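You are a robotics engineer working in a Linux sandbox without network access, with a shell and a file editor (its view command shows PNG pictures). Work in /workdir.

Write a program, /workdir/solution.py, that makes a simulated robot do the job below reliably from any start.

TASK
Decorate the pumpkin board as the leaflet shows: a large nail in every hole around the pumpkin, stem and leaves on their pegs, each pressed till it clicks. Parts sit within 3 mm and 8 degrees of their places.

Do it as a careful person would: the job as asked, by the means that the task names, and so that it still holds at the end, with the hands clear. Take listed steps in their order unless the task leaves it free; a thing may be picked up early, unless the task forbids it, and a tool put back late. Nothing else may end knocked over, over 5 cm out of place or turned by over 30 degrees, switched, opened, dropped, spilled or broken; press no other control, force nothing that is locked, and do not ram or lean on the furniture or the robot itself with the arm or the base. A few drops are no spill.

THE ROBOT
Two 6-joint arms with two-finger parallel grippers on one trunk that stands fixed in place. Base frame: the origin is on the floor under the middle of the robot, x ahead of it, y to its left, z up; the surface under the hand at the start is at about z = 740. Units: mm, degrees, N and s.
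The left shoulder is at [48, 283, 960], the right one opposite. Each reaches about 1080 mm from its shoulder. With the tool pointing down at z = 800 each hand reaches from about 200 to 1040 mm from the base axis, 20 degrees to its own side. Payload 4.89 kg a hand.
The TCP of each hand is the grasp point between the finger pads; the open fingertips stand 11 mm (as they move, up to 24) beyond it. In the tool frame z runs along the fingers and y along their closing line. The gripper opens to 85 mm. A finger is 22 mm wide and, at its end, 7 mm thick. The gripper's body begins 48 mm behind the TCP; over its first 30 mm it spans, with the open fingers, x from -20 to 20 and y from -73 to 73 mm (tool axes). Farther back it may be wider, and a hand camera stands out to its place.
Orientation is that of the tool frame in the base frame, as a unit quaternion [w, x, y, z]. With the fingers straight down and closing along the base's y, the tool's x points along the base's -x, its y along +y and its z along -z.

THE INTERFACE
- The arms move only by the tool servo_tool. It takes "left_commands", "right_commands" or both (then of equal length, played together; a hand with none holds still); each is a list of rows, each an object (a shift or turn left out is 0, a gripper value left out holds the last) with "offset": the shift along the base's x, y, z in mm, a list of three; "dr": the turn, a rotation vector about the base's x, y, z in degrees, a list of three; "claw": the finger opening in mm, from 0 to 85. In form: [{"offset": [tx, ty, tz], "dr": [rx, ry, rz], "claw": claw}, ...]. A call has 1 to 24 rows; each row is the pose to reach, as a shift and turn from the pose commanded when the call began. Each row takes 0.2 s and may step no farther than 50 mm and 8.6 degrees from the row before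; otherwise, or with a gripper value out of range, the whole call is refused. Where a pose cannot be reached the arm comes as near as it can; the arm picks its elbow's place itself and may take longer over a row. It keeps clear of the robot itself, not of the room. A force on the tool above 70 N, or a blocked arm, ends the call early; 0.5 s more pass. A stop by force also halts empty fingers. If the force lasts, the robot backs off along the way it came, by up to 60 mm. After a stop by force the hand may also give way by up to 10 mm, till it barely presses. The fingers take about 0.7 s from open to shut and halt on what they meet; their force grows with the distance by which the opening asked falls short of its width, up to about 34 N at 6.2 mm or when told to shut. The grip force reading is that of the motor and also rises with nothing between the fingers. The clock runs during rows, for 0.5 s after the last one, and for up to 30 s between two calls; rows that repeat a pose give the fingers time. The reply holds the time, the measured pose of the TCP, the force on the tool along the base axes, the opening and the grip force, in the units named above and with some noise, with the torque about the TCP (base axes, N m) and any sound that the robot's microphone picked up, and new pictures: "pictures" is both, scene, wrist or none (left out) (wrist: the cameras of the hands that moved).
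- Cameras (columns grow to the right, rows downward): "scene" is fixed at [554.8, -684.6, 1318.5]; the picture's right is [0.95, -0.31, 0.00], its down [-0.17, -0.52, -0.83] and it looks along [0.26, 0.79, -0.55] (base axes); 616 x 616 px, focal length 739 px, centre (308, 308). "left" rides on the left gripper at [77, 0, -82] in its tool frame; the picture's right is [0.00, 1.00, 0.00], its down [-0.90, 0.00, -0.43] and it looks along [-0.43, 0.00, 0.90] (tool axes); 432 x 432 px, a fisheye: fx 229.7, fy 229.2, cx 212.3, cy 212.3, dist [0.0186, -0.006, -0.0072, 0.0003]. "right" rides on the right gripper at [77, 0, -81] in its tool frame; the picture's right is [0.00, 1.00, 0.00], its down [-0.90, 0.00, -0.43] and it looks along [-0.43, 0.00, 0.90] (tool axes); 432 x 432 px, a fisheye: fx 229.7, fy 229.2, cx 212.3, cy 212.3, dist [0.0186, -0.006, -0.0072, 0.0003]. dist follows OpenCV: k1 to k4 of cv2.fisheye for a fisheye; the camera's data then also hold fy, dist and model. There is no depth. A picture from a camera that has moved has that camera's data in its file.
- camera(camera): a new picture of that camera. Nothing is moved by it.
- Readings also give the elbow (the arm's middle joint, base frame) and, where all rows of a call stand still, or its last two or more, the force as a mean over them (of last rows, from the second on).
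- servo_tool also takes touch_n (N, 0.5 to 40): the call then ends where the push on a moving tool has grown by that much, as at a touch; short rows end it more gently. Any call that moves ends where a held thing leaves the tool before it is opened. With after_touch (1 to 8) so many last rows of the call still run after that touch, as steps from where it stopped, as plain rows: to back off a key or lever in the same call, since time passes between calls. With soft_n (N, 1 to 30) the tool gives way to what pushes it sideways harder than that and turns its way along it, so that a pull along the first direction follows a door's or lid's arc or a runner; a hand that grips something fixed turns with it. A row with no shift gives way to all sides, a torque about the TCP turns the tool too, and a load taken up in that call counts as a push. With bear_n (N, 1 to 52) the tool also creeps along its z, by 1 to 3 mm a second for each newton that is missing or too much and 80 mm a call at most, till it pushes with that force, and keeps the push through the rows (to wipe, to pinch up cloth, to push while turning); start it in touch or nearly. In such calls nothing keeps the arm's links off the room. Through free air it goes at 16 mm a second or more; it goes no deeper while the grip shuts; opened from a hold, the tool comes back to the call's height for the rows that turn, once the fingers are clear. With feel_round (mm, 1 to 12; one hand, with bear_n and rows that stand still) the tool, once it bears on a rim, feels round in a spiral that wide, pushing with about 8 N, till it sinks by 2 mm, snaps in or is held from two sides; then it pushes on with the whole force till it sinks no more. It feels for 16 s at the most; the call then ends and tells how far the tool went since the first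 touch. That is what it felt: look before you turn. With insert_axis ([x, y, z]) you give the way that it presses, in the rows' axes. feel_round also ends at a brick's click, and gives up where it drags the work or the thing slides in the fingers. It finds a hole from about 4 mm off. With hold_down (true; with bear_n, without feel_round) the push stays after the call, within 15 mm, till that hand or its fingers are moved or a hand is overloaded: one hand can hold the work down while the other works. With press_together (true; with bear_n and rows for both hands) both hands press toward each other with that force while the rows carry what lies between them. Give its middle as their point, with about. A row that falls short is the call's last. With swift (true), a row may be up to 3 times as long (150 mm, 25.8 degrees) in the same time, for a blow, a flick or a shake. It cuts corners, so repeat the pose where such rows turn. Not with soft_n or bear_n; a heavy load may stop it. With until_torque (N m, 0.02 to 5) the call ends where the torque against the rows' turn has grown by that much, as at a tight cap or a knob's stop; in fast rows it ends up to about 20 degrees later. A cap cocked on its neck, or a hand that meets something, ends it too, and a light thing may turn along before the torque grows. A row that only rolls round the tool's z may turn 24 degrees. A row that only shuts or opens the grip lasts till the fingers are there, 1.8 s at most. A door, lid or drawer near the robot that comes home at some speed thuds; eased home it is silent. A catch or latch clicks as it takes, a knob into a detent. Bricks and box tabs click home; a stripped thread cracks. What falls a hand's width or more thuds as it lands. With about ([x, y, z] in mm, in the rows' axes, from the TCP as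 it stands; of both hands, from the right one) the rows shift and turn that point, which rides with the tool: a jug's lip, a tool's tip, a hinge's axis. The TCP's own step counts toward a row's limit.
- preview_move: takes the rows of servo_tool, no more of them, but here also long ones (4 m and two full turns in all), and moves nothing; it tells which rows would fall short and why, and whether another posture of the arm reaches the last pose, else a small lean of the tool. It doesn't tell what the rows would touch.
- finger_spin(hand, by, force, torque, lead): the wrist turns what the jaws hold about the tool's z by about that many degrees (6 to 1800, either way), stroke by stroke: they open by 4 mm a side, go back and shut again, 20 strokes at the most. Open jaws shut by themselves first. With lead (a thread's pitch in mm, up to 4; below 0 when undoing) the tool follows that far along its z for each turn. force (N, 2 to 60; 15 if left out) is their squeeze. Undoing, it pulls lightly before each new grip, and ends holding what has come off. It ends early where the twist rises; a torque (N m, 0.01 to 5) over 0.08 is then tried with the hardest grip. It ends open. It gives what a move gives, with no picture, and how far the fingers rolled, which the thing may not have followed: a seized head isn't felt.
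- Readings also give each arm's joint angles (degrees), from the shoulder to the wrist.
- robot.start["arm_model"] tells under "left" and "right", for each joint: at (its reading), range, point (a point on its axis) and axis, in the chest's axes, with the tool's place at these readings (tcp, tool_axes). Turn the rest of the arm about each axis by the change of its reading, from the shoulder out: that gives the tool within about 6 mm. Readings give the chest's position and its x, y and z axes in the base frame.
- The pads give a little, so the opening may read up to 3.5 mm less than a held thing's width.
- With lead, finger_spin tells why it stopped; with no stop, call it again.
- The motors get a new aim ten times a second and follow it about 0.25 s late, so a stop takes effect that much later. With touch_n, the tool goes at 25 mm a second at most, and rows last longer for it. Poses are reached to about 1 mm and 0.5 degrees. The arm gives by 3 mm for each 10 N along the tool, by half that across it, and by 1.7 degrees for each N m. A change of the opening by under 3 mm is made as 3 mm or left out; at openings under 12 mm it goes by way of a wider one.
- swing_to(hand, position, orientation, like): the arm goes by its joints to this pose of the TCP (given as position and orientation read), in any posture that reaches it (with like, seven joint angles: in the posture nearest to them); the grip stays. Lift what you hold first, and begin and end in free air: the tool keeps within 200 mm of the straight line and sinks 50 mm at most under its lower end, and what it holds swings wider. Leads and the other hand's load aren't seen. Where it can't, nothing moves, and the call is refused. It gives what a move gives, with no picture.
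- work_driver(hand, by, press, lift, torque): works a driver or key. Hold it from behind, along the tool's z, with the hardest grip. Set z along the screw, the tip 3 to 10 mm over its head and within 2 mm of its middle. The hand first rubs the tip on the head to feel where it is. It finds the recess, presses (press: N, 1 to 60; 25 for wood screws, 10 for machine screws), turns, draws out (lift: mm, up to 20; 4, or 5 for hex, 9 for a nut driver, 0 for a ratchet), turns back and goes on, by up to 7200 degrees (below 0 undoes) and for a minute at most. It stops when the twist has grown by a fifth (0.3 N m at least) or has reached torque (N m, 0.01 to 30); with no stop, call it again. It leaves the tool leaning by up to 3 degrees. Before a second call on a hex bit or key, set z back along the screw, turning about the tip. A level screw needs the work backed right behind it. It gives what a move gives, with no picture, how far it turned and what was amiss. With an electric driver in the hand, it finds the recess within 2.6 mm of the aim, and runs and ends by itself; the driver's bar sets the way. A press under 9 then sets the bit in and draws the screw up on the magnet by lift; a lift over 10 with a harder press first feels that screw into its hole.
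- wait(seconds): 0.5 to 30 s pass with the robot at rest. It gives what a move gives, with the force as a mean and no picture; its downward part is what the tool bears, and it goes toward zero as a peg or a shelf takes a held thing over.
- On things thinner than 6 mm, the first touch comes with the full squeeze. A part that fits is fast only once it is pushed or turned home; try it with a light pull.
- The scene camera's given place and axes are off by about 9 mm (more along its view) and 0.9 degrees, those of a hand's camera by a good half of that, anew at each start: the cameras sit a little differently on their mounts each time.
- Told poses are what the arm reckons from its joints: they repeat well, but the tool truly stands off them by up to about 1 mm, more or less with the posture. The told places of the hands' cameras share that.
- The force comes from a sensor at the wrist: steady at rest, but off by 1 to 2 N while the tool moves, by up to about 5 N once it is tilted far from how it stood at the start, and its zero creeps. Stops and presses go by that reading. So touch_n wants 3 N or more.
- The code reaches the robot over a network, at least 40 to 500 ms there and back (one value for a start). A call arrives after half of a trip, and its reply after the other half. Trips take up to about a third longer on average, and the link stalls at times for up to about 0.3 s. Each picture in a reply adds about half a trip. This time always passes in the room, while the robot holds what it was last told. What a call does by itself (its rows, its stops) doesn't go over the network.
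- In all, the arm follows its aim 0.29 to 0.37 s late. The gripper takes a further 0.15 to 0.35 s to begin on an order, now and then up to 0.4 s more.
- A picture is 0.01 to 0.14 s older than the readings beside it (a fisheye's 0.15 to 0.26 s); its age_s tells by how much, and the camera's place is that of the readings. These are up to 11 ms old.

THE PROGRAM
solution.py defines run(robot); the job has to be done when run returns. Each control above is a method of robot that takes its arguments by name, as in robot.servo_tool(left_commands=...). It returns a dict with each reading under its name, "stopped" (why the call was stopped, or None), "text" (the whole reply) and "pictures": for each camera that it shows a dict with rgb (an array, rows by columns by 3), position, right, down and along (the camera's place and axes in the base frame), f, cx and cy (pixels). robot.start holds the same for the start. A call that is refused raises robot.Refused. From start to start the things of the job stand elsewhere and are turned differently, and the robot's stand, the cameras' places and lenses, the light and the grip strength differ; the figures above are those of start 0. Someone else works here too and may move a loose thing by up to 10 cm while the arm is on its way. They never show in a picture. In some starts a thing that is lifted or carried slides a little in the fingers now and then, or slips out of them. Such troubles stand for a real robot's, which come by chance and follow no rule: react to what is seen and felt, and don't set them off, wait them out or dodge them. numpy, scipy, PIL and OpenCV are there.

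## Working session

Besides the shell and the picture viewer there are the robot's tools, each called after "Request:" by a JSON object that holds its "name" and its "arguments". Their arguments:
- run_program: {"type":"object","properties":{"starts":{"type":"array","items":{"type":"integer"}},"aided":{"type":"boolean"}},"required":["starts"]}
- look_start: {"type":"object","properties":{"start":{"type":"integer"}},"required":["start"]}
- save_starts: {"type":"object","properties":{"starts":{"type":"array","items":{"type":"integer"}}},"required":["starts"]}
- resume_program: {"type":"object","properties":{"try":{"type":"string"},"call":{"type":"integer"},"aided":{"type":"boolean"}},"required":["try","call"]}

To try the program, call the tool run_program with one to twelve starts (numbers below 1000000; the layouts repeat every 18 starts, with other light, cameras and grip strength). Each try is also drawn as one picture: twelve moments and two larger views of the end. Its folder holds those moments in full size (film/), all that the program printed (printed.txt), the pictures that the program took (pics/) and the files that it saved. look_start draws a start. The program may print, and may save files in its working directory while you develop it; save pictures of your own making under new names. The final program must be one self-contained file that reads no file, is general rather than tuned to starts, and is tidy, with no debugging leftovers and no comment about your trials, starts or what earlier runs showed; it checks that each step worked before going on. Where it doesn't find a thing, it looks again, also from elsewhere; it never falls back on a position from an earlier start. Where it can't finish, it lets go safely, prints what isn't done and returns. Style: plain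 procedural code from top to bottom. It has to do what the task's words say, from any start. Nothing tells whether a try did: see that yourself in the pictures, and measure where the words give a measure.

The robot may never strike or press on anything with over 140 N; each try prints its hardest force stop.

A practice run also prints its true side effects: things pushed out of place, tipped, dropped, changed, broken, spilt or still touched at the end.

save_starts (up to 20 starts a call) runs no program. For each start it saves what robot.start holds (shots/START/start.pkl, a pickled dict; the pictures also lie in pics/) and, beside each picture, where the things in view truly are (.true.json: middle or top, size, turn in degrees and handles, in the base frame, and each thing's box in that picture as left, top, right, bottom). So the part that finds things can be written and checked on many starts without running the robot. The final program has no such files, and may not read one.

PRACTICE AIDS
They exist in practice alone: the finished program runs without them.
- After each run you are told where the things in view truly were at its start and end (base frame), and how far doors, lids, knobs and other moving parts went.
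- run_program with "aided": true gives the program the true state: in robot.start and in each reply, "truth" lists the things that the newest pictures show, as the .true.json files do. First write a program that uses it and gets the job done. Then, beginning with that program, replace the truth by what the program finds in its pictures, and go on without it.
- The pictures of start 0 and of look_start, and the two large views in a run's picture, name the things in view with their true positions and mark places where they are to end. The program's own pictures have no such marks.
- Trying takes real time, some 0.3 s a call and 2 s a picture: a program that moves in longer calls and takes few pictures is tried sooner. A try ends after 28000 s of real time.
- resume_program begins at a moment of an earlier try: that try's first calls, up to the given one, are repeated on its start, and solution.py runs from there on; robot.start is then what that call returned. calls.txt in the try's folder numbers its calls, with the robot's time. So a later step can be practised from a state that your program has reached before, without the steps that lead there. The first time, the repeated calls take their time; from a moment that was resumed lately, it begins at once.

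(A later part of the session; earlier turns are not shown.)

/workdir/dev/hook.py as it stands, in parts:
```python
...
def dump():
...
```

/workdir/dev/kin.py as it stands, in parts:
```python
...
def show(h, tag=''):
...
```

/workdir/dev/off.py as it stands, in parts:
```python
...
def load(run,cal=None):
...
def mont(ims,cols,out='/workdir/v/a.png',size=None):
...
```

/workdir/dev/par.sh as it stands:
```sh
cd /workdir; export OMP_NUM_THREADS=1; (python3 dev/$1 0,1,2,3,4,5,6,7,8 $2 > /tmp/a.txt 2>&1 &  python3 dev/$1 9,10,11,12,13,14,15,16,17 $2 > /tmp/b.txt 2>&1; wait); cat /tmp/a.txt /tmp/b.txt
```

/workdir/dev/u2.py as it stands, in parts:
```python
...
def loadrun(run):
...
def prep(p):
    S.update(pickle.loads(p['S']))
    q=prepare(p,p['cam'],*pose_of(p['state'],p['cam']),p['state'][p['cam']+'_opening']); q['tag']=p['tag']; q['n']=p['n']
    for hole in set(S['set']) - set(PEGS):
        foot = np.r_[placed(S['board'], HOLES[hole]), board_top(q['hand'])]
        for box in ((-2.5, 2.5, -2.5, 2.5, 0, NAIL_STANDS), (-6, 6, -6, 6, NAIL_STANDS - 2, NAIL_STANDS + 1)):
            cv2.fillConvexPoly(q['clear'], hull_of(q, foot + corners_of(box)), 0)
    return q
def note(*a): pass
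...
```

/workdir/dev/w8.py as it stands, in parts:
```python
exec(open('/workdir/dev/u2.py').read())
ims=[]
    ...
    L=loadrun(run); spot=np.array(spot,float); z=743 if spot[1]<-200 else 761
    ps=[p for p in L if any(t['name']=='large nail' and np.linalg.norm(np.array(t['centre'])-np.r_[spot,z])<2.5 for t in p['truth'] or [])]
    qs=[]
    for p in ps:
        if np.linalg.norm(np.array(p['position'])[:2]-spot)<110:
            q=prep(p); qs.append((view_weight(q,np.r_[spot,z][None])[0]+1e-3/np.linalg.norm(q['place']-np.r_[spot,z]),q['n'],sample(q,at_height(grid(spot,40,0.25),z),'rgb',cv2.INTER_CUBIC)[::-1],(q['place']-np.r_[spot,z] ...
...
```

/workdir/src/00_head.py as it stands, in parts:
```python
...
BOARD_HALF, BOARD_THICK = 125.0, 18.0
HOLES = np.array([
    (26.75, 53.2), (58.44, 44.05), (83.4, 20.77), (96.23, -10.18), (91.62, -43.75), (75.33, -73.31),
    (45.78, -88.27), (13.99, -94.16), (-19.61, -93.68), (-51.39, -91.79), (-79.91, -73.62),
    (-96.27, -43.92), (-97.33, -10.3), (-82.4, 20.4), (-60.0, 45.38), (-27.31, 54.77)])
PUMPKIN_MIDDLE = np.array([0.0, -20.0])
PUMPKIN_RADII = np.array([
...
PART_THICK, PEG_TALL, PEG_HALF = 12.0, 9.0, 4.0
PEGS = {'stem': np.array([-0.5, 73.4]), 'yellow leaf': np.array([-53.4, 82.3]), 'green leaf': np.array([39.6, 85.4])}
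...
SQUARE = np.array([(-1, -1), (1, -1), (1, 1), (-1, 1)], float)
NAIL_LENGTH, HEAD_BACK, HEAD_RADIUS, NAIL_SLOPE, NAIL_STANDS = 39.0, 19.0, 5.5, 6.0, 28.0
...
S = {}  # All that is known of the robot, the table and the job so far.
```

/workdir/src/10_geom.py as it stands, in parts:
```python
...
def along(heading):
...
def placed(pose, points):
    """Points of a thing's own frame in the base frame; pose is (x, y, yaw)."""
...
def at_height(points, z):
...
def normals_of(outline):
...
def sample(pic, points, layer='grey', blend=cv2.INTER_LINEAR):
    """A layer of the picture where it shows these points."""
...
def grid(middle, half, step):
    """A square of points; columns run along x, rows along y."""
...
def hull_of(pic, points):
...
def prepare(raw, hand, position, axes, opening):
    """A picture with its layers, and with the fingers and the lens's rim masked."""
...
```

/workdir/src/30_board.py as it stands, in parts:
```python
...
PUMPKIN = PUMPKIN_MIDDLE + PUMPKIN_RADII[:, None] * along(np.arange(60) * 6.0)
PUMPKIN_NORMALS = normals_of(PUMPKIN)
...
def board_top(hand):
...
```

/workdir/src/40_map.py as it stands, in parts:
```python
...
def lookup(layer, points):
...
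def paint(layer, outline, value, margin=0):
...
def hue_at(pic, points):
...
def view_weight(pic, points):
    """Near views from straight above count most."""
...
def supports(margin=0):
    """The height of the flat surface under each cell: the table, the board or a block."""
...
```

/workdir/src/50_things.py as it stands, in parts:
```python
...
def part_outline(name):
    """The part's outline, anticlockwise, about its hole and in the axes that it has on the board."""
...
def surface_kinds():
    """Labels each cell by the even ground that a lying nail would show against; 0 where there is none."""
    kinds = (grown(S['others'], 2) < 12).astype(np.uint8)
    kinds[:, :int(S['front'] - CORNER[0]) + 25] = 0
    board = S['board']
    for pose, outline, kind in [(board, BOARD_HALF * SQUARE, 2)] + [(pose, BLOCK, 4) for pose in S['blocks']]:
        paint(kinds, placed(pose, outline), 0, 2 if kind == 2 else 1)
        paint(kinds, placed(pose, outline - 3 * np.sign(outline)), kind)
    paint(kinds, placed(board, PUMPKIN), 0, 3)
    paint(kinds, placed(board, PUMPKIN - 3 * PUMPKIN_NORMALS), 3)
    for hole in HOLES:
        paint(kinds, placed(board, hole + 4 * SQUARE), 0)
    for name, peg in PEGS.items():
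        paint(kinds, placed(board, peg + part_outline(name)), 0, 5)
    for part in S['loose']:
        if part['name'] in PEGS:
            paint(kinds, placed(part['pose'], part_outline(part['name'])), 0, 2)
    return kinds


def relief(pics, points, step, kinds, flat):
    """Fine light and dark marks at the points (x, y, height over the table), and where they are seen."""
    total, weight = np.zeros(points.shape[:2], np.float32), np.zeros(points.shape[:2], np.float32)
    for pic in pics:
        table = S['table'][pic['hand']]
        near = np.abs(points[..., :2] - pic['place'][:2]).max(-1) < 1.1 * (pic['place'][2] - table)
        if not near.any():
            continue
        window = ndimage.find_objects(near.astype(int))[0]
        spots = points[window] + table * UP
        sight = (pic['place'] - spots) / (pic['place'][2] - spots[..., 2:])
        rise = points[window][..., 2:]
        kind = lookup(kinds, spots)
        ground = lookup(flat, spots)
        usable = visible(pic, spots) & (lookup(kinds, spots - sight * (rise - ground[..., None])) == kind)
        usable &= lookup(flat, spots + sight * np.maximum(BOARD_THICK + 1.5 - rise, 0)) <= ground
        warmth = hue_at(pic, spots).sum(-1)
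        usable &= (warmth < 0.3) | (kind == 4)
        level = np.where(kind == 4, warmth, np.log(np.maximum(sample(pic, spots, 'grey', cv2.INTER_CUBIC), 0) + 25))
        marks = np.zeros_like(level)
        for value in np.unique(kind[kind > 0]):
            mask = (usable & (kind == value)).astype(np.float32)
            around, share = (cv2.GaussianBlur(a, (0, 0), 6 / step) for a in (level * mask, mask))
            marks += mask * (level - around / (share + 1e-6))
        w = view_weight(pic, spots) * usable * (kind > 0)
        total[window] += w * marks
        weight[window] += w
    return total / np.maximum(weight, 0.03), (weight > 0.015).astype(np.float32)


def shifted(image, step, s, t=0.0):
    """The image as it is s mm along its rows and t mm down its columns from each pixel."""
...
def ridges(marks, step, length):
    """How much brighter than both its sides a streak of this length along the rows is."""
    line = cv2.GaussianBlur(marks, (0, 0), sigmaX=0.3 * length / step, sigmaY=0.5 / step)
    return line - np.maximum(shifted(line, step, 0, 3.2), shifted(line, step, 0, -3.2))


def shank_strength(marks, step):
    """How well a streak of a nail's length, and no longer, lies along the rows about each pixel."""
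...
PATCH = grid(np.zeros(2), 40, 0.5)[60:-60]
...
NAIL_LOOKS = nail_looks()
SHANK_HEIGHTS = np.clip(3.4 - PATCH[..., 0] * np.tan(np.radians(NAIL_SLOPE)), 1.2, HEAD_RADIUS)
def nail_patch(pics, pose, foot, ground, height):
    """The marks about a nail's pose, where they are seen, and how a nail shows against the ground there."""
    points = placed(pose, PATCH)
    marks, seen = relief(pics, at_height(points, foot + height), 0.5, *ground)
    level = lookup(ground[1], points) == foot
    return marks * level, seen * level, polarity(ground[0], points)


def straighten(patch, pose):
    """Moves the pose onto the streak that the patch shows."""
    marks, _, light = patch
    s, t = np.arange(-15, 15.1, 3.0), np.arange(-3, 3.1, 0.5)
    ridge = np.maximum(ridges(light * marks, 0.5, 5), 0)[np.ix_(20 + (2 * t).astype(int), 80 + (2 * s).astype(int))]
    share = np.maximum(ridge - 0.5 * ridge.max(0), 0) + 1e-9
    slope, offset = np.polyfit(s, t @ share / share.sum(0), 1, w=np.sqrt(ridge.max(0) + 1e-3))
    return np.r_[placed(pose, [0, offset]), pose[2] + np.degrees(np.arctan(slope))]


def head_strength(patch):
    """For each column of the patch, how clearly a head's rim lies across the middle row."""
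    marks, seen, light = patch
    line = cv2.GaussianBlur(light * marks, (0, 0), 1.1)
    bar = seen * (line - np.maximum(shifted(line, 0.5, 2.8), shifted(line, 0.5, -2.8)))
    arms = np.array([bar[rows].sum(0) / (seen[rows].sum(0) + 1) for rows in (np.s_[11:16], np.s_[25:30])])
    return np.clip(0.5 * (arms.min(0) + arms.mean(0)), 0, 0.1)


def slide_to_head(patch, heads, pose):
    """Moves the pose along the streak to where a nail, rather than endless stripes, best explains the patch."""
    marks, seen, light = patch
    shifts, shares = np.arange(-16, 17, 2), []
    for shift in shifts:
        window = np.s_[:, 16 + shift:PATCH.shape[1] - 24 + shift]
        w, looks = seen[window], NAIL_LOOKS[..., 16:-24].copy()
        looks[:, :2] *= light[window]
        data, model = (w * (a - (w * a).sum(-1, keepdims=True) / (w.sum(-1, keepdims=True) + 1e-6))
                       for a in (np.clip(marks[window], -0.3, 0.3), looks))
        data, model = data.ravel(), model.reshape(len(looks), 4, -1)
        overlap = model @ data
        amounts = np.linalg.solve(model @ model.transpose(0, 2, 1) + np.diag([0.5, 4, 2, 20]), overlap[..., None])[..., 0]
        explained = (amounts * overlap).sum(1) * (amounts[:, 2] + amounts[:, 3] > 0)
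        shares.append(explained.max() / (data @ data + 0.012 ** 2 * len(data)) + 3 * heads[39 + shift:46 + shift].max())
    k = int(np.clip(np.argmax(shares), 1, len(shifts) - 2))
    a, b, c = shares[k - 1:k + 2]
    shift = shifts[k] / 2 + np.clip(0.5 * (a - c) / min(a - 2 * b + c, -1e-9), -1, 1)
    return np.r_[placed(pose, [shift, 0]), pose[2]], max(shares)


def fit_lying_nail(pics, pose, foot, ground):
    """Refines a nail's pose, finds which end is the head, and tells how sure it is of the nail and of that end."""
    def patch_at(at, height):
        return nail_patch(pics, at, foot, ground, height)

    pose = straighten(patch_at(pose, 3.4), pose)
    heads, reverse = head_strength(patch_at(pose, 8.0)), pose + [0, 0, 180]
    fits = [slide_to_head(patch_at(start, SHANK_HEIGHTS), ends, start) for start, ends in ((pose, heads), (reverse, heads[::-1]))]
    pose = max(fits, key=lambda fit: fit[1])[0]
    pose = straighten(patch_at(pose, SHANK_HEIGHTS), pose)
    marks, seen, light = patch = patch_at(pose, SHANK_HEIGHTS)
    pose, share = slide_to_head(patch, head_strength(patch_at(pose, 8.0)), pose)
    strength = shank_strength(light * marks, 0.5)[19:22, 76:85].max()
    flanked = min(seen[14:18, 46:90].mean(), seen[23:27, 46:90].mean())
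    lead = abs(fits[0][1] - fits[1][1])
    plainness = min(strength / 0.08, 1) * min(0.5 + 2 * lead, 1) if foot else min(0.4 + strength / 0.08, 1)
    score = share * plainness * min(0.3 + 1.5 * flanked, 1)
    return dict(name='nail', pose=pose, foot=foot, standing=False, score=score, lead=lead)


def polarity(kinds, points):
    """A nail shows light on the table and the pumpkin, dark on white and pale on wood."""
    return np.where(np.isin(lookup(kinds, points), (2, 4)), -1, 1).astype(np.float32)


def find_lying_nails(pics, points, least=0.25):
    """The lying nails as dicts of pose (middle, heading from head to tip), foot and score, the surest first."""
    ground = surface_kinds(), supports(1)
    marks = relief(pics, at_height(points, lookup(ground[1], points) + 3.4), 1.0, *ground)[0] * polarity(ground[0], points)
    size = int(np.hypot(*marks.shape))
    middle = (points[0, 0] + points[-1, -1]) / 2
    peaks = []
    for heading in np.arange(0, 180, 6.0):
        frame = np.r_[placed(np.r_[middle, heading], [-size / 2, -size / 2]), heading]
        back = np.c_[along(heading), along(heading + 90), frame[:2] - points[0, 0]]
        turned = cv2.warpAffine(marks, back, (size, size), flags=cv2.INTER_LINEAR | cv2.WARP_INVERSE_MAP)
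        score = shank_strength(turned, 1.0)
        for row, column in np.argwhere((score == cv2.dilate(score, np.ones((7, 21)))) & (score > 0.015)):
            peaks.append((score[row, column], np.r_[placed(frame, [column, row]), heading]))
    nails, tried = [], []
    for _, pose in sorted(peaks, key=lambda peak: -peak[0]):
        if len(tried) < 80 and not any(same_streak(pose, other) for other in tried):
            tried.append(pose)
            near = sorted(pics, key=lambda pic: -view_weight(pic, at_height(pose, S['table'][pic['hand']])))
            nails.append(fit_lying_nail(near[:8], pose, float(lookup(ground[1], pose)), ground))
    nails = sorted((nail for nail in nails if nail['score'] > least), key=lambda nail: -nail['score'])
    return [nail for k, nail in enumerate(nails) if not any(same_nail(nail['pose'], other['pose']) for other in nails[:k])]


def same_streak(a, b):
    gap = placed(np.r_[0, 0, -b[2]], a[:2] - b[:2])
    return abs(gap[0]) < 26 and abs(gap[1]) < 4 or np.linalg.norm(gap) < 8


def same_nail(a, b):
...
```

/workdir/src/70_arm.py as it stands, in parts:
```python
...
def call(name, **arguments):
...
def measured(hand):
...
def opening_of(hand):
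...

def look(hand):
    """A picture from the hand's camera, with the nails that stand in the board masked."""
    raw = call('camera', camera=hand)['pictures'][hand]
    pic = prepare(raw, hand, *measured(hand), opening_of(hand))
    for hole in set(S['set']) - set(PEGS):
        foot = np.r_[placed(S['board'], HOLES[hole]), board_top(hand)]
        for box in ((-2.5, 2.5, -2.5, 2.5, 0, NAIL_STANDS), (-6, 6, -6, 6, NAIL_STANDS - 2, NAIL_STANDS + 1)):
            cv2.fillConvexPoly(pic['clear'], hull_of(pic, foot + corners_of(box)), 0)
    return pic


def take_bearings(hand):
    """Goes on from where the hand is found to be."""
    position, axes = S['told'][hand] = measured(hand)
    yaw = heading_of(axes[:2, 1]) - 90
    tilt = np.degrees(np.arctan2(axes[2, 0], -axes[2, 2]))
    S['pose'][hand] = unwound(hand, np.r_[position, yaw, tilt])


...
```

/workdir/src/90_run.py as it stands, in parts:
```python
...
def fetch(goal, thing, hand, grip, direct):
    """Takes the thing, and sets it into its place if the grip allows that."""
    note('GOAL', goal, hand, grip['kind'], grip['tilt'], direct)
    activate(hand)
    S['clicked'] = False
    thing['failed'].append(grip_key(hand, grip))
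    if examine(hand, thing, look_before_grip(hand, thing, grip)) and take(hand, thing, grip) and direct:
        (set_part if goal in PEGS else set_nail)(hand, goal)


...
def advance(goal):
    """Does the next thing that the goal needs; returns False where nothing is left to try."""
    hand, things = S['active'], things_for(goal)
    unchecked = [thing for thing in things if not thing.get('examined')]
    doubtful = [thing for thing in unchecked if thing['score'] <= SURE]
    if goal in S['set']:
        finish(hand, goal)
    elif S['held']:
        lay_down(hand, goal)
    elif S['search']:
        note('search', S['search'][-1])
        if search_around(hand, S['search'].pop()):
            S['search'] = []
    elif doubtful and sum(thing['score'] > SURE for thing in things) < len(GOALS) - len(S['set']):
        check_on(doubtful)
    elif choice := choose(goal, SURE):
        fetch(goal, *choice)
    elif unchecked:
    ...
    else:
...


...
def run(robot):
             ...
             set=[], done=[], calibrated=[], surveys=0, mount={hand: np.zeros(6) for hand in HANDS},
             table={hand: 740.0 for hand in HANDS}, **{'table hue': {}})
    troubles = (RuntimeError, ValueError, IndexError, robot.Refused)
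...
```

View /workdir/v/a.png

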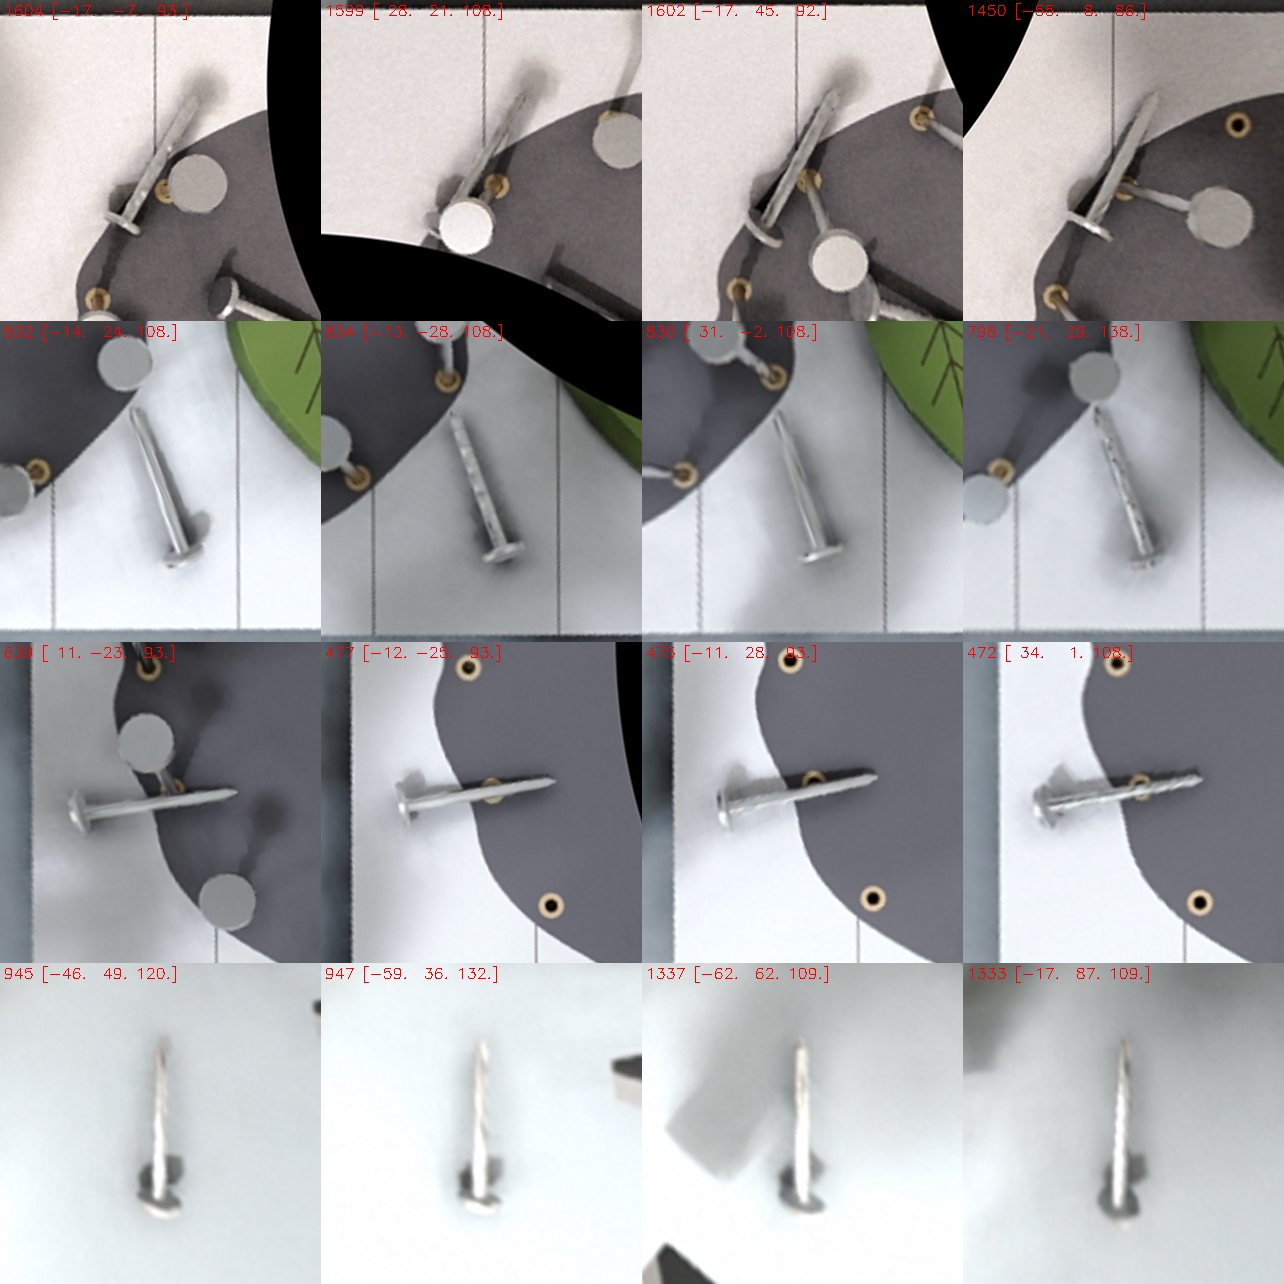

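```bash
cd /workdir; cat > dev/w9.py <<'E'
exec(open('/workdir/dev/u2.py').read())
import itertools
G=[]
for run in sys.argv[1:]:
    L=loadrun(run); base={k:S[k] for k in ('mount','table','table hue','others','foreign','front','left')}
    base['others']=base['others'].astype(np.float16)
    pickle.dump(base,open(f'dev/base_{run}.pkl','wb'))
    groups=[];last=None
    for p in L:
        k='search' if 'search_around' in p['tag'] else 'examine' if 'examine' in p['tag'] or 'look_before_grip' in p['tag'] else None
        if k and groups and k==last and p['n']-groups[-1][-1]['n']<=3 and len(groups[-1])<5: groups[-1].append(p)
        elif k: groups.append([p])
        last=k
    count={}
    for g in groups:
        T=[]
        for p in g:
            for t in p['truth'] or []:
                if t['name']=='large nail' and t['centre'][2]<765 and not any(np.linalg.norm(np.subtract(t['centre'],u))<3 for u in T): T.append(t['centre'])
        c=np.mean([p['position'][:2] for p in g],0)
        for t in T:
            if 755<t[2] and np.linalg.norm(np.array(t[:2])-c)<(80 if len(g)==5 else 45):
                key=(round(t[0]/8),round(t[1]/8)); count[key]=count.get(key,0)+1
                if count[key]<=3: G.append(dict(run=run,pics=[{k:v for k,v in p.items() if k!='truth'} for p in g],at=np.array(t),T=np.array(T)))
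pickle.dump(G,open('dev/aloft.pkl','wb')); print(len(G))
E
python3 dev/w9.py 015_start0 015_start3 015_start6 015_start11 015_start16
cat > dev/w10.py <<'E'
exec(open('/workdir/dev/u2.py').read())
G=pickle.load(open('dev/aloft.pkl','rb')); half=int(sys.argv[1].split(',')[0])//9; out=[]
for g in G[half::2]:
    S.update(pickle.load(open(f"dev/base_{g['run']}.pkl",'rb'))); S['others']=S['others'].astype(np.float32)
    pics=[prep(p) for p in g['pics']]; ground=surface_kinds(),supports(1)
    N=find_lying_nails(pics,grid(g['at'],70,1.0),0.1)
    for n in N: n['d']=np.linalg.norm(g['T'][:,:2]-n['pose'][:2],axis=1).min(); n['mine']=np.linalg.norm(g['at'][:2]-n['pose'][:2])<8
    if not any(n['mine'] for n in N): N.append(dict(pose=np.r_[g['at'][:2],0],foot=18.,score=0,lead=0,d=0,mine=True))
    for n in N:
        if n['mine'] or n['d']>8:
            near=sorted(pics,key=lambda pic:-view_weight(pic,at_height(n['pose'],740)))
            n['P']=nail_patch(near,n['pose'],n['foot'],ground,SHANK_HEIGHTS)[:2]; n['s']=f"{g['run'][9:]}:{pics[0]['n']}x{len(pics)}"
            n['rgb']=sample(near[0],at_height(placed(n['pose'],PATCH),740+n['foot']+4),'rgb',cv2.INTER_CUBIC); out.append(n)
pickle.dump(out,open(f'/tmp/al{half}.pkl','wb'))
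E
cat > dev/w11.py <<'E'
exec(open('/workdir/dev/u2.py').read())
N=[n for h in (0,1) for n in pickle.load(open(f'/tmp/al{h}.pkl','rb'))]
pos=sorted([n for n in N if n['mine']],key=lambda n:n['score']); neg=sorted([n for n in N if not n['mine']],key=lambda n:-n['score'])
print('pos',[round(float(n['score']),2) for n in pos]); print('neg',[round(float(n['score']),2) for n in neg[:25]]); print('d',np.sort([n['d'] for n in pos])[-8:].round(1))
ims=[]
for n in pos[:20]+neg[:8]:
    m,w=n['P']; a=np.dstack([128+m*400]*3)*np.where(w[...,None]>0,1,[1,.5,.5])
    im=cv2.resize(np.vstack([a,n['rgb']]).clip(0,255).astype(np.uint8),None,fx=2.0,fy=2.0,interpolation=cv2.INTER_CUBIC)
    cv2.putText(im,f"{n['s']} d{n['d']:.0f} s{n['score']:.2f} L{n['lead']:.2f} {n.get('info','')}",(3,13),0,0.45,(255,255,0),1); ims.append(im)
mont(ims,4)
E
time bash dev/par.sh w10.py; python3 dev/w11.py
```

```text
45
pos [0.0, 0.0, 0.0, 0.0, 0.0, 0.22, 0.25, 0.29, 0.41, 0.44, 0.46, 0.47, 0.49, 0.66, 0.8, 0.84, 0.85, 0.85, 0.85, 0.87, 0.88, 0.89, 0.89, 0.9, 0.91, 0.91, 0.92, 0.92, 0.92, 0.93, 0.94, 0.95, 0.95, 0.95, 0.95, 0.95, 0.96, 0.96, 0.99, 1.01, 1.01, 1.02, 1.03, 1.05, 1.08]
neg [0.56, 0.47, 0.47, 0.47, 0.46, 0.42, 0.34, 0.34, 0.32, 0.32, 0.28, 0.27, 0.26, 0.25, 0.25, 0.24, 0.23, 0.23, 0.22, 0.21, 0.21, 0.21, 0.2, 0.2, 0.19]
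d [2.1 2.2 2.3 2.4 2.9 3.6 3.6 4.1]
real	0m41.953s
user	1m22.729s
sys	0m0.323s
```

View /workdir/v/a.png

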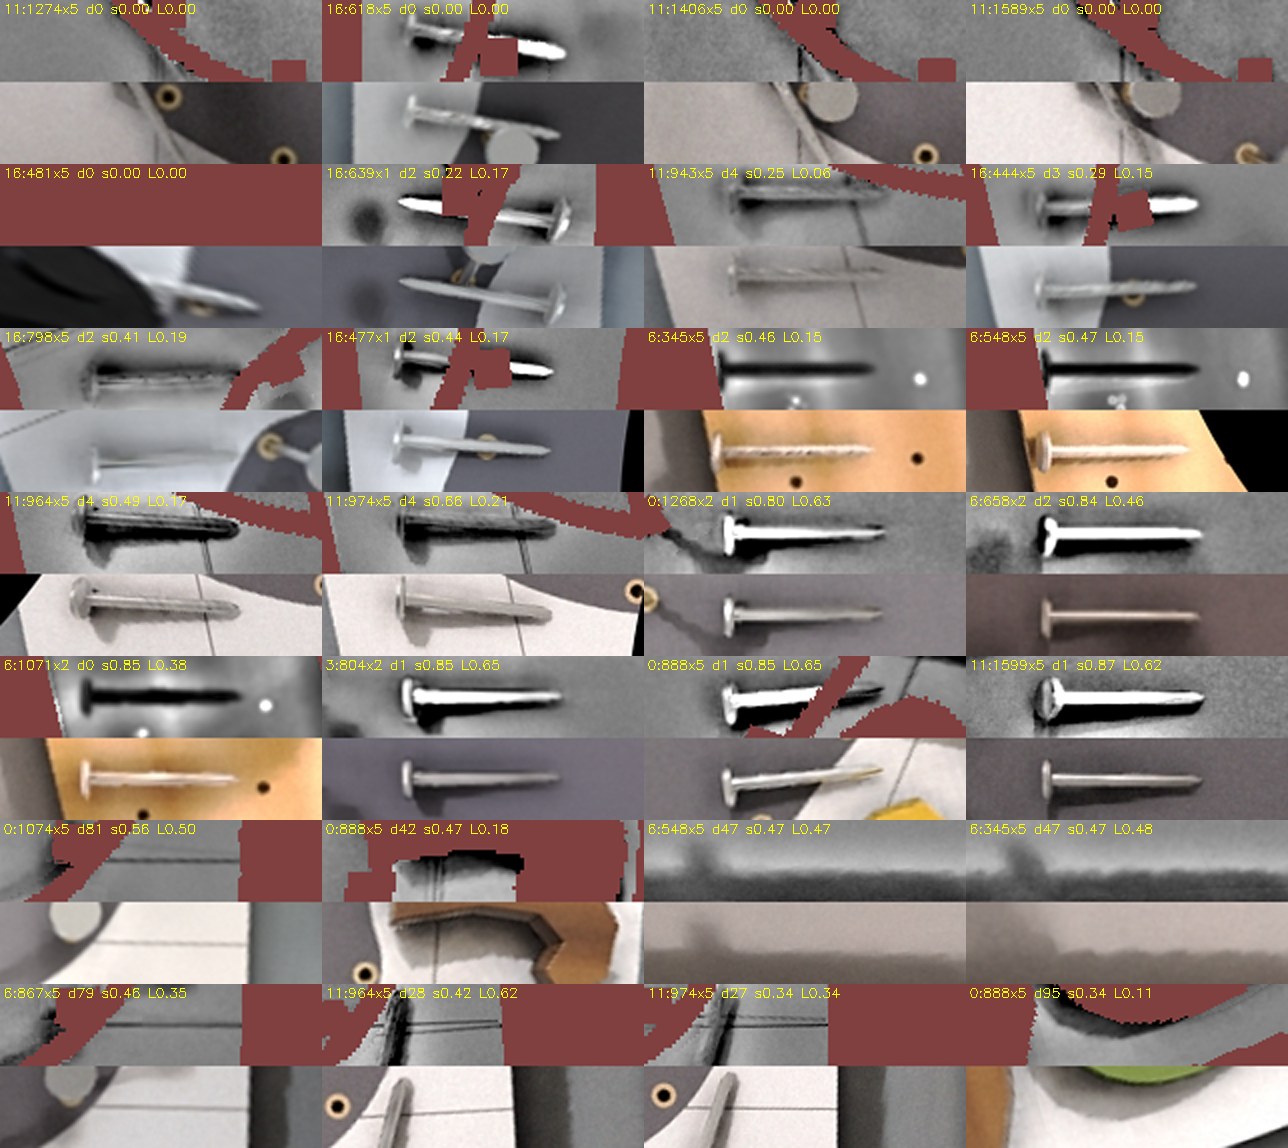

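```bash
cd /workdir; cat > dev/w12.py <<'E'
exec(open('/workdir/dev/u2.py').read())
ims=[]
for run in ('015_start6','015_start11','015_start3'):
    L=loadrun(run); ps=[p for p in L if 'calibrate' in p['tag']]; pics=[prep(p) for p in ps]
    prep([p for p in L if p['n']>ps[-1]['n']][0])
    pts=placed(S['board'],grid(np.zeros(2),125,0.5)); tot=0;W=0
    for pic in pics:
        sp=at_height(pts,board_top(pic['hand'])); lv=cv2.GaussianBlur(np.log(sample(pic,sp,'grey',cv2.INTER_CUBIC).clip(0)+25),(0,0),0.8)
        d,r=np.gradient(lv,0.5); g=r+1j*d; w=view_weight(pic,sp); tot=tot+w*g*g/(abs(g)**2+0.04**2); W=W+w
    f=tot/(W+1e-9); ims.append((abs(f)*255)[::-1])
    for ax,name in ((0,'x'),(1,'y')):
        prof=np.median((f.real*(1 if ax==0 else -1))[np.r_[8:30,470:492]] if ax==0 else (-f.real)[:,np.r_[8:30,470:492]],axis=ax)
        prof=ndimage.gaussian_filter1d(prof,2); k=np.flatnonzero((prof==ndimage.maximum_filter1d(prof,15))&(prof>0.08)); print(run,name,k*0.5-125,prof[k].round(2))
mont(ims,3)
E
python3 dev/w12.py
```

```text
015_start6 x [-125.  124.] [0.34 0.74]
015_start6 y [-125.   -77.   -25.    25.    72.5  125. ] [0.75 0.4  0.5  0.49 0.39 0.65]
015_start11 x [-125.   124.5] [0.33 0.77]
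015_start11 y [-125.   -77.   -25.    25.    72.5  125. ] [0.83 0.48 0.54 0.49 0.39 0.61]
015_start3 x [-125.  125.] [0.38 0.8 ]
015_start3 y [-125.   -76.5  -24.5   25.5   72.5  125. ] [0.86 0.48 0.43 0.42 0.32 0.32]
```

View /workdir/v/a.png

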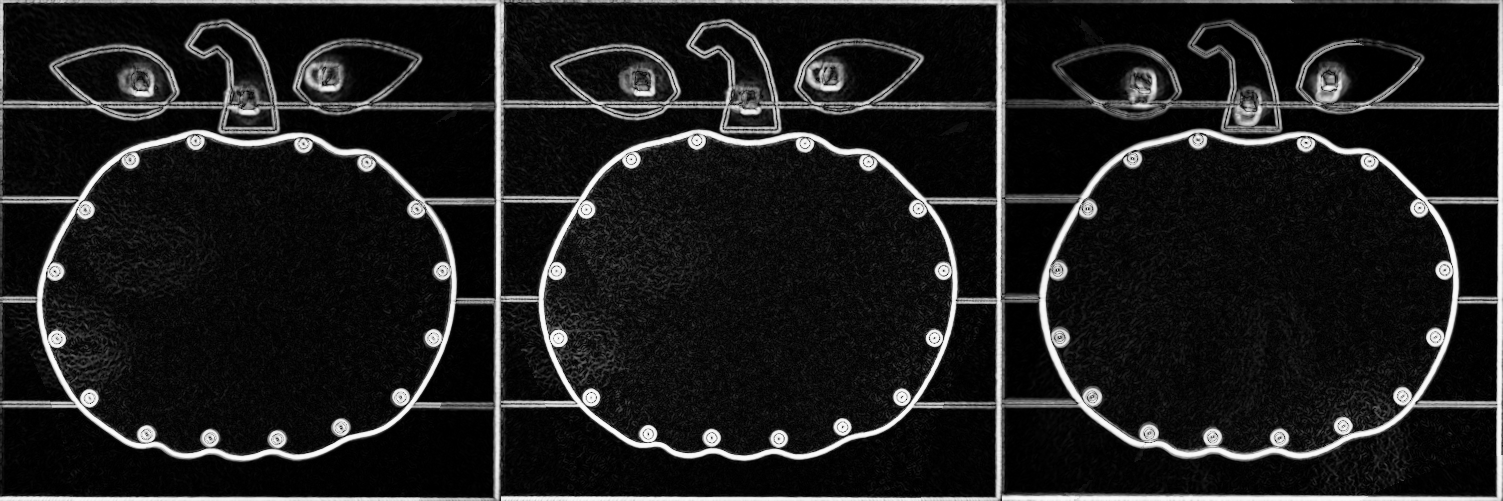

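```bash
cd /workdir; python3 - <<'E'
p='src/00_head.py'; s=open(p).read()
s=s.replace("PUMPKIN_MIDDLE =","PLANK_LINES = (-77.0, -25.0, 25.0, 72.5)\nPUMPKIN_MIDDLE =",1)
open(p,'w').write(s)
p='src/50_things.py'; s=open(p).read()
s=s.replace('''    paint(kinds, placed(board, PUMPKIN), 0, 3)
    paint(kinds, placed(board, PUMPKIN - 3 * PUMPKIN_NORMALS), 3)
    for hole in HOLES:
        paint(kinds, placed(board, hole + 4 * SQUARE), 0)
''','''    for y in PLANK_LINES:
        paint(kinds, placed(board, SQUARE * [BOARD_HALF, 1] + [0, y]), 0)
    paint(kinds, placed(board, PUMPKIN + 1.2 * PUMPKIN_NORMALS), 0)
    paint(kinds, placed(board, PUMPKIN - 2.2 * PUMPKIN_NORMALS), 3)
    for hole in HOLES:
        paint(kinds, placed(board, hole + 3.8 * along(np.arange(0, 360, 30))), 0)
''')
s=s.replace("np.where(kind == 4, warmth,","np.where(kind == 4, -warmth,")
s=s.replace('''    """The marks about a nail's pose, where they are seen, and how a nail shows against the ground there."""''','''    """The marks about a nail's pose and on its level, and where they are seen."""''')
s=s.replace("return marks * level, seen * level, polarity(ground[0], points)","return marks * level, seen * level")
s=s.replace('''def straighten(patch, pose):
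    """Moves the pose onto the streak that the patch shows."""
    marks, _, light = patch
''','''def straighten(marks, pose):
    """Moves the pose onto the streak that the patch shows."""
''').replace("ridges(light * marks, 0.5, 5)","ridges(marks, 0.5, 5)")
s=s.replace("def head_strength(patch):","def head_strength(marks, seen):").replace('''    marks, seen, light = patch
    line = cv2.GaussianBlur(light * marks,''','''    line = cv2.GaussianBlur(marks,''')
s=s.replace("def slide_to_head(patch, heads, pose):","def slide_to_head(marks, seen, heads, pose):").replace("    marks, seen, light = patch\n    shifts","    shifts")
s=s.replace('''        w, looks = seen[window], NAIL_LOOKS[..., 16:-24].copy()
        looks[:, :2] *= light[window]
''','''        w, looks = seen[window], NAIL_LOOKS[..., 16:-24]
''')
a=s.index("    pose = straighten(patch_at(pose, 3.4), pose)"); b=s.index("    flanked =")
s=s[:a]+'''    pose = straighten(patch_at(pose, 3.4)[0], pose)
    heads, reverse = head_strength(*patch_at(pose, 8.0)), pose + [0, 0, 180]
    fits = [slide_to_head(*patch_at(start, SHANK_HEIGHTS), ends, start) for start, ends in ((pose, heads), (reverse, heads[::-1]))]
    pose = max(fits, key=lambda fit: fit[1])[0]
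    pose = straighten(patch_at(pose, SHANK_HEIGHTS)[0], pose)
    marks, seen = patch_at(pose, SHANK_HEIGHTS)
    pose, share = slide_to_head(marks, seen, head_strength(*patch_at(pose, 8.0)), pose)
    strength = shank_strength(marks, 0.5)[19:22, 76:85].max()
'''+s[b:]
a=s.index("def polarity("); b=s.index("def same_streak(")
s=s[:a]+'''def turned_views(images, points, headings):
    """For each heading, the pose of a frame that has it along its rows, and the images in that frame."""
    step, size = points[0, 1, 0] - points[0, 0, 0], int(np.hypot(*points.shape[:2]))
    middle = (points[0, 0] + points[-1, -1]) / 2
    for heading in headings:
        frame = np.r_[placed(np.r_[middle, heading], np.full(2, -step * size / 2)), heading]
        back = np.c_[along(heading), along(heading + 90), (frame[:2] - points[0, 0]) / step]
        yield frame, [cv2.warpAffine(image, back, (size, size), flags=cv2.INTER_LINEAR | cv2.WARP_INVERSE_MAP) for image in images]


def nails_by_streaks(pics, points, ground):
    """Nails that show as light streaks on even ground."""
    marks = relief(pics, at_height(points, lookup(ground[1], points) + 3.4), 1.0, *ground)[0]
    peaks = []
    for frame, (turned,) in turned_views([marks], points, np.arange(0, 180, 6.0)):
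        score = shank_strength(turned, 1.0)
        for row, column in np.argwhere((score == cv2.dilate(score, np.ones((7, 21)))) & (score > 0.012)):
            peaks.append((score[row, column], np.r_[placed(frame, [column, row]), frame[2]]))
    nails, tried = [], []
    for _, pose in sorted(peaks, key=lambda peak: -peak[0]):
        if len(tried) < 100 and not any(same_streak(pose, other) for other in tried):
            tried.append(pose)
            near = sorted(pics, key=lambda pic: -view_weight(pic, at_height(pose, S['table'][pic['hand']])))
            nails.append(fit_lying_nail(near[:8], pose, float(lookup(ground[1], pose)), ground))
    return nails


def edge_field(pics, points, height, kinds):
    """The edges over the board's plain parts, as cosine and sine of twice their normal's heading, and where they are seen."""
    total, weight = 0, 0
    for pic in pics:
        spots = at_height(points, board_top(pic['hand']) + height)
        behind = spots + (spots - pic['place']) * height / (pic['place'][2] - spots[..., 2:])
        level = np.log(np.maximum(sample(pic, spots, 'grey', cv2.INTER_CUBIC), 0) + 25)
        down, right = np.gradient(cv2.GaussianBlur(level, (0, 0), 0.7), 0.5)
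        w = view_weight(pic, spots) * np.isin(lookup(kinds, behind), (2, 3)) * (hue_at(pic, spots).sum(-1) < 0.3)
        total += w * (right + 1j * down) ** 2 / (right ** 2 + down ** 2 + G0 ** 2)
        weight += w
    field = total / np.maximum(weight, 0.03)
    return np.dstack([field.real, field.imag, np.minimum(weight / 0.03, 1)]).astype(np.float32)

G0=0.04
def nails_by_edges(pics, kinds):
    """Nails on the board's white, where they are no lighter than the ground and only their edges show."""
    def mean_over(field, normal, length, width):
        box = cv2.blur(field, (2 * length + 1, 2 * width + 1))
        return box[..., :2] @ along(2 * normal).astype(np.float32) / np.maximum(box[..., 2], 0.6)

    points = grid(S['board'], 1.2 * BOARD_HALF, 0.5)
    fields = [edge_field(pics, points, height, kinds) for height in (3.4, 7.0)]
    nails = []
    for frame, (low, high) in turned_views(fields, points, np.arange(0, 180, 4.0)):
        sides, rims = mean_over(low, frame[2] + 90, 15, 1), mean_over(high, frame[2], 3, 2)
        pieces = np.array([shifted(sides, 0.5, s, t) for s in (-9, 9) for t in (-1.4, 1.4)])
        beyond = np.maximum(sum(shifted(sides, 0.5, s, t) for s in (-30, 30) for t in (-1.4, 1.4)), 0)
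        shank = 0.5 * (pieces.min(0) + pieces.mean(0)) - 0.15 * beyond
        heads = np.array([shifted(rims, 0.5, s, -3.7) + shifted(rims, 0.5, s, 3.7) for s in (-HEAD_BACK, HEAD_BACK)]) / 2
        score = shank + 0.6 * np.clip(heads.max(0), -0.2, shank)
        for row, column in np.argwhere((score == cv2.dilate(score, np.ones((15, 41)))) & (score > 0.2)):
            ends = heads[:, row, column]
            pose = np.r_[placed(frame, [column / 2, row / 2]), frame[2] + 180 * ends.argmax()]
            if (lookup(kinds, placed(pose, np.linspace((-19, 0), (19, 0), 20))) == 2).mean() > 0.2:
                nails.append(dict(name='nail', pose=pose, foot=BOARD_THICK, standing=False, score=score[row, column], lead=np.ptp(ends),info=f'E {shank[row,column]:.2f} {ends.max():.2f}'))
    return nails


def find_lying_nails(pics, points, least, on_board=True):
    """The lying nails as dicts of pose (middle, heading from head to tip), foot and score, the surest first."""
    ground = surface_kinds(), supports(1)
    nails = nails_by_streaks(pics, points, ground) + (nails_by_edges(pics, ground[0]) if on_board else [])
    nails = sorted((nail for nail in nails if nail['score'] > least), key=lambda nail: -nail['score'])
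    kept = []
    for nail in nails:
        if not any(same_nail(nail['pose'], other['pose']) for other in kept):
            kept.append(nail)
    return kept


'''+s[b:]
open(p,'w').write(s)
E
time bash dev/par.sh w10.py; python3 dev/w11.py
```

```text
pos [0.0, 0.6, 0.64, 0.69, 0.72, 0.8, 0.8, 0.8, 0.82, 0.82, 0.82, 0.83, 0.84, 0.84, 0.84, 0.85, 0.86, 0.87, 0.88, 0.89, 0.89, 0.89, 0.9, 0.91, 0.91, 0.92, 0.92, 0.93, 0.93, 0.94, 0.95, 0.95, 0.95, 0.95, 0.95, 0.96, 0.96, 0.97, 0.99, 1.01, 1.01, 1.02, 1.03, 1.05, 1.08]
neg [0.81, 0.77, 0.76, 0.74, 0.73, 0.73, 0.72, 0.72, 0.72, 0.71, 0.71, 0.71, 0.7, 0.69, 0.69, 0.69, 0.67, 0.65, 0.65, 0.64, 0.63, 0.63, 0.63, 0.63, 0.62]
d [1.2 1.5 1.7 1.7 1.8 1.8 3.6 3.7]
real	2m24.451s
user	4m40.994s
sys	0m4.682s
```

View /workdir/v/a.png

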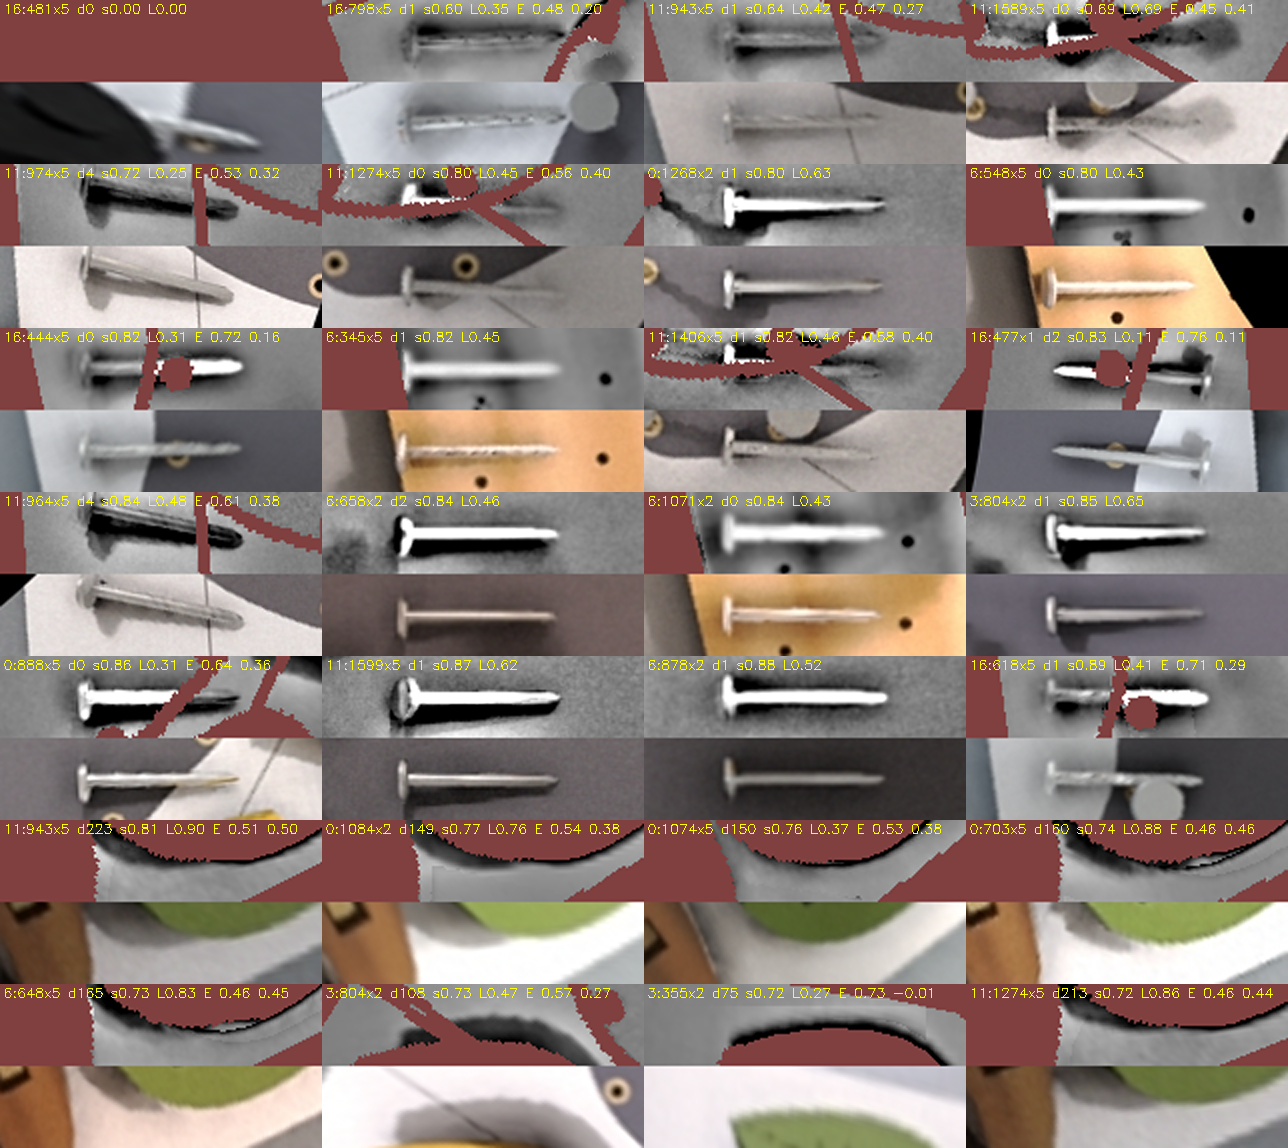

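```bash
cd /workdir; python3 - <<'E'
p='src/70_arm.py'; s=open(p).read()
a=s.index("def look(hand):"); b=s.index("def take_bearings")
s=s[:a]+'''def mask_decorations(pic):
    """Masks the nails that stand in the board and the parts that are fast on it."""
    top = board_top(pic['hand'])
    solids = [(HOLES[hole] + radius * along(np.arange(0, 360, 30)), heights) for hole in set(S['set']) - set(PEGS)
              for radius, heights in ((3, (0, NAIL_STANDS)), (7.5, (NAIL_STANDS - 2, NAIL_STANDS + 1)))]
    solids += [(PEGS[name] + part_outline(name) + 3.5 * normals_of(part_outline(name)), (0, PART_THICK + 1))
               for name in set(S['done']) & set(PEGS)]
    for outline, heights in solids:
        corners = np.concatenate([at_height(placed(S['board'], outline), top + height) for height in heights])
        cv2.fillConvexPoly(pic['clear'], hull_of(pic, corners), 0)


def look(hand):
    raw = call('camera', camera=hand)['pictures'][hand]
    pic = prepare(raw, hand, *measured(hand), opening_of(hand))
    mask_decorations(pic)
    return pic


'''+s[b:]
open(p,'w').write(s)
p='dev/u2.py'; s=open(p).read()
a=s.index("    for hole in set(S['set'])"); b=s.index("    return q")
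s=s[:a]+"    mask_decorations(q)\n"+s[b:]
open(p,'w').write(s)
p='src/50_things.py'; s=open(p).read()
s=s.replace(" * np.isin(lookup(kinds, behind), (2, 3)) * (hue_at(pic, spots).sum(-1) < 0.3)"," * np.isin(lookup(kinds, behind), (2, 3))")
s=s.replace("def nails_by_edges(pics, kinds):","def nails_by_edges(pics, points, kinds):")
s=s.replace('''    points = grid(S['board'], 1.2 * BOARD_HALF, 0.5)
''','''    white = points[lookup(kinds, points) == 2]
    if len(white) < 400:
        return []
    points = np.stack(np.meshgrid(*(np.arange(low - 5, high + 5, 0.5) for low, high in zip(white.min(0), white.max(0)))), -1)
''')
s=s.replace("def find_lying_nails(pics, points, least, on_board=True):","def find_lying_nails(pics, points, least=0.25):").replace("(nails_by_edges(pics, ground[0]) if on_board else [])","nails_by_edges(pics, points, ground[0])")
open(p,'w').write(s)
E
sed -i "s/N=find_lying_nails(pics,grid(g\['at'\],70,1.0),0.1)/N=find_lying_nails(pics,grid(g['at'],160 if len(pics)==5 else 50,1.0),0.1)/" dev/w10.py; sed -i 's/pos\[:20\]+neg\[:8\]/pos[:8]+neg[:20]/' dev/w11.py
time bash dev/par.sh w10.py; python3 dev/w11.py
```

```text
pos [0.0, 0.61, 0.64, 0.68, 0.72, 0.79, 0.8, 0.8, 0.82, 0.82, 0.82, 0.83, 0.84, 0.84, 0.84, 0.85, 0.85, 0.87, 0.88, 0.88, 0.89, 0.89, 0.9, 0.91, 0.91, 0.92, 0.92, 0.93, 0.93, 0.94, 0.95, 0.95, 0.95, 0.95, 0.95, 0.96, 0.96, 0.96, 0.99, 1.01, 1.01, 1.02, 1.03, 1.05, 1.08]
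neg [0.59, 0.59, 0.58, 0.57, 0.57, 0.57, 0.56, 0.56, 0.53, 0.51, 0.51, 0.51, 0.5, 0.5, 0.49, 0.49, 0.49, 0.49, 0.48, 0.48, 0.48, 0.47, 0.47, 0.47, 0.45]
d [1.1 1.1 1.6 1.7 1.8 1.8 1.8 3.6]
real	2m37.708s
user	4m45.213s
sys	0m2.388s
```

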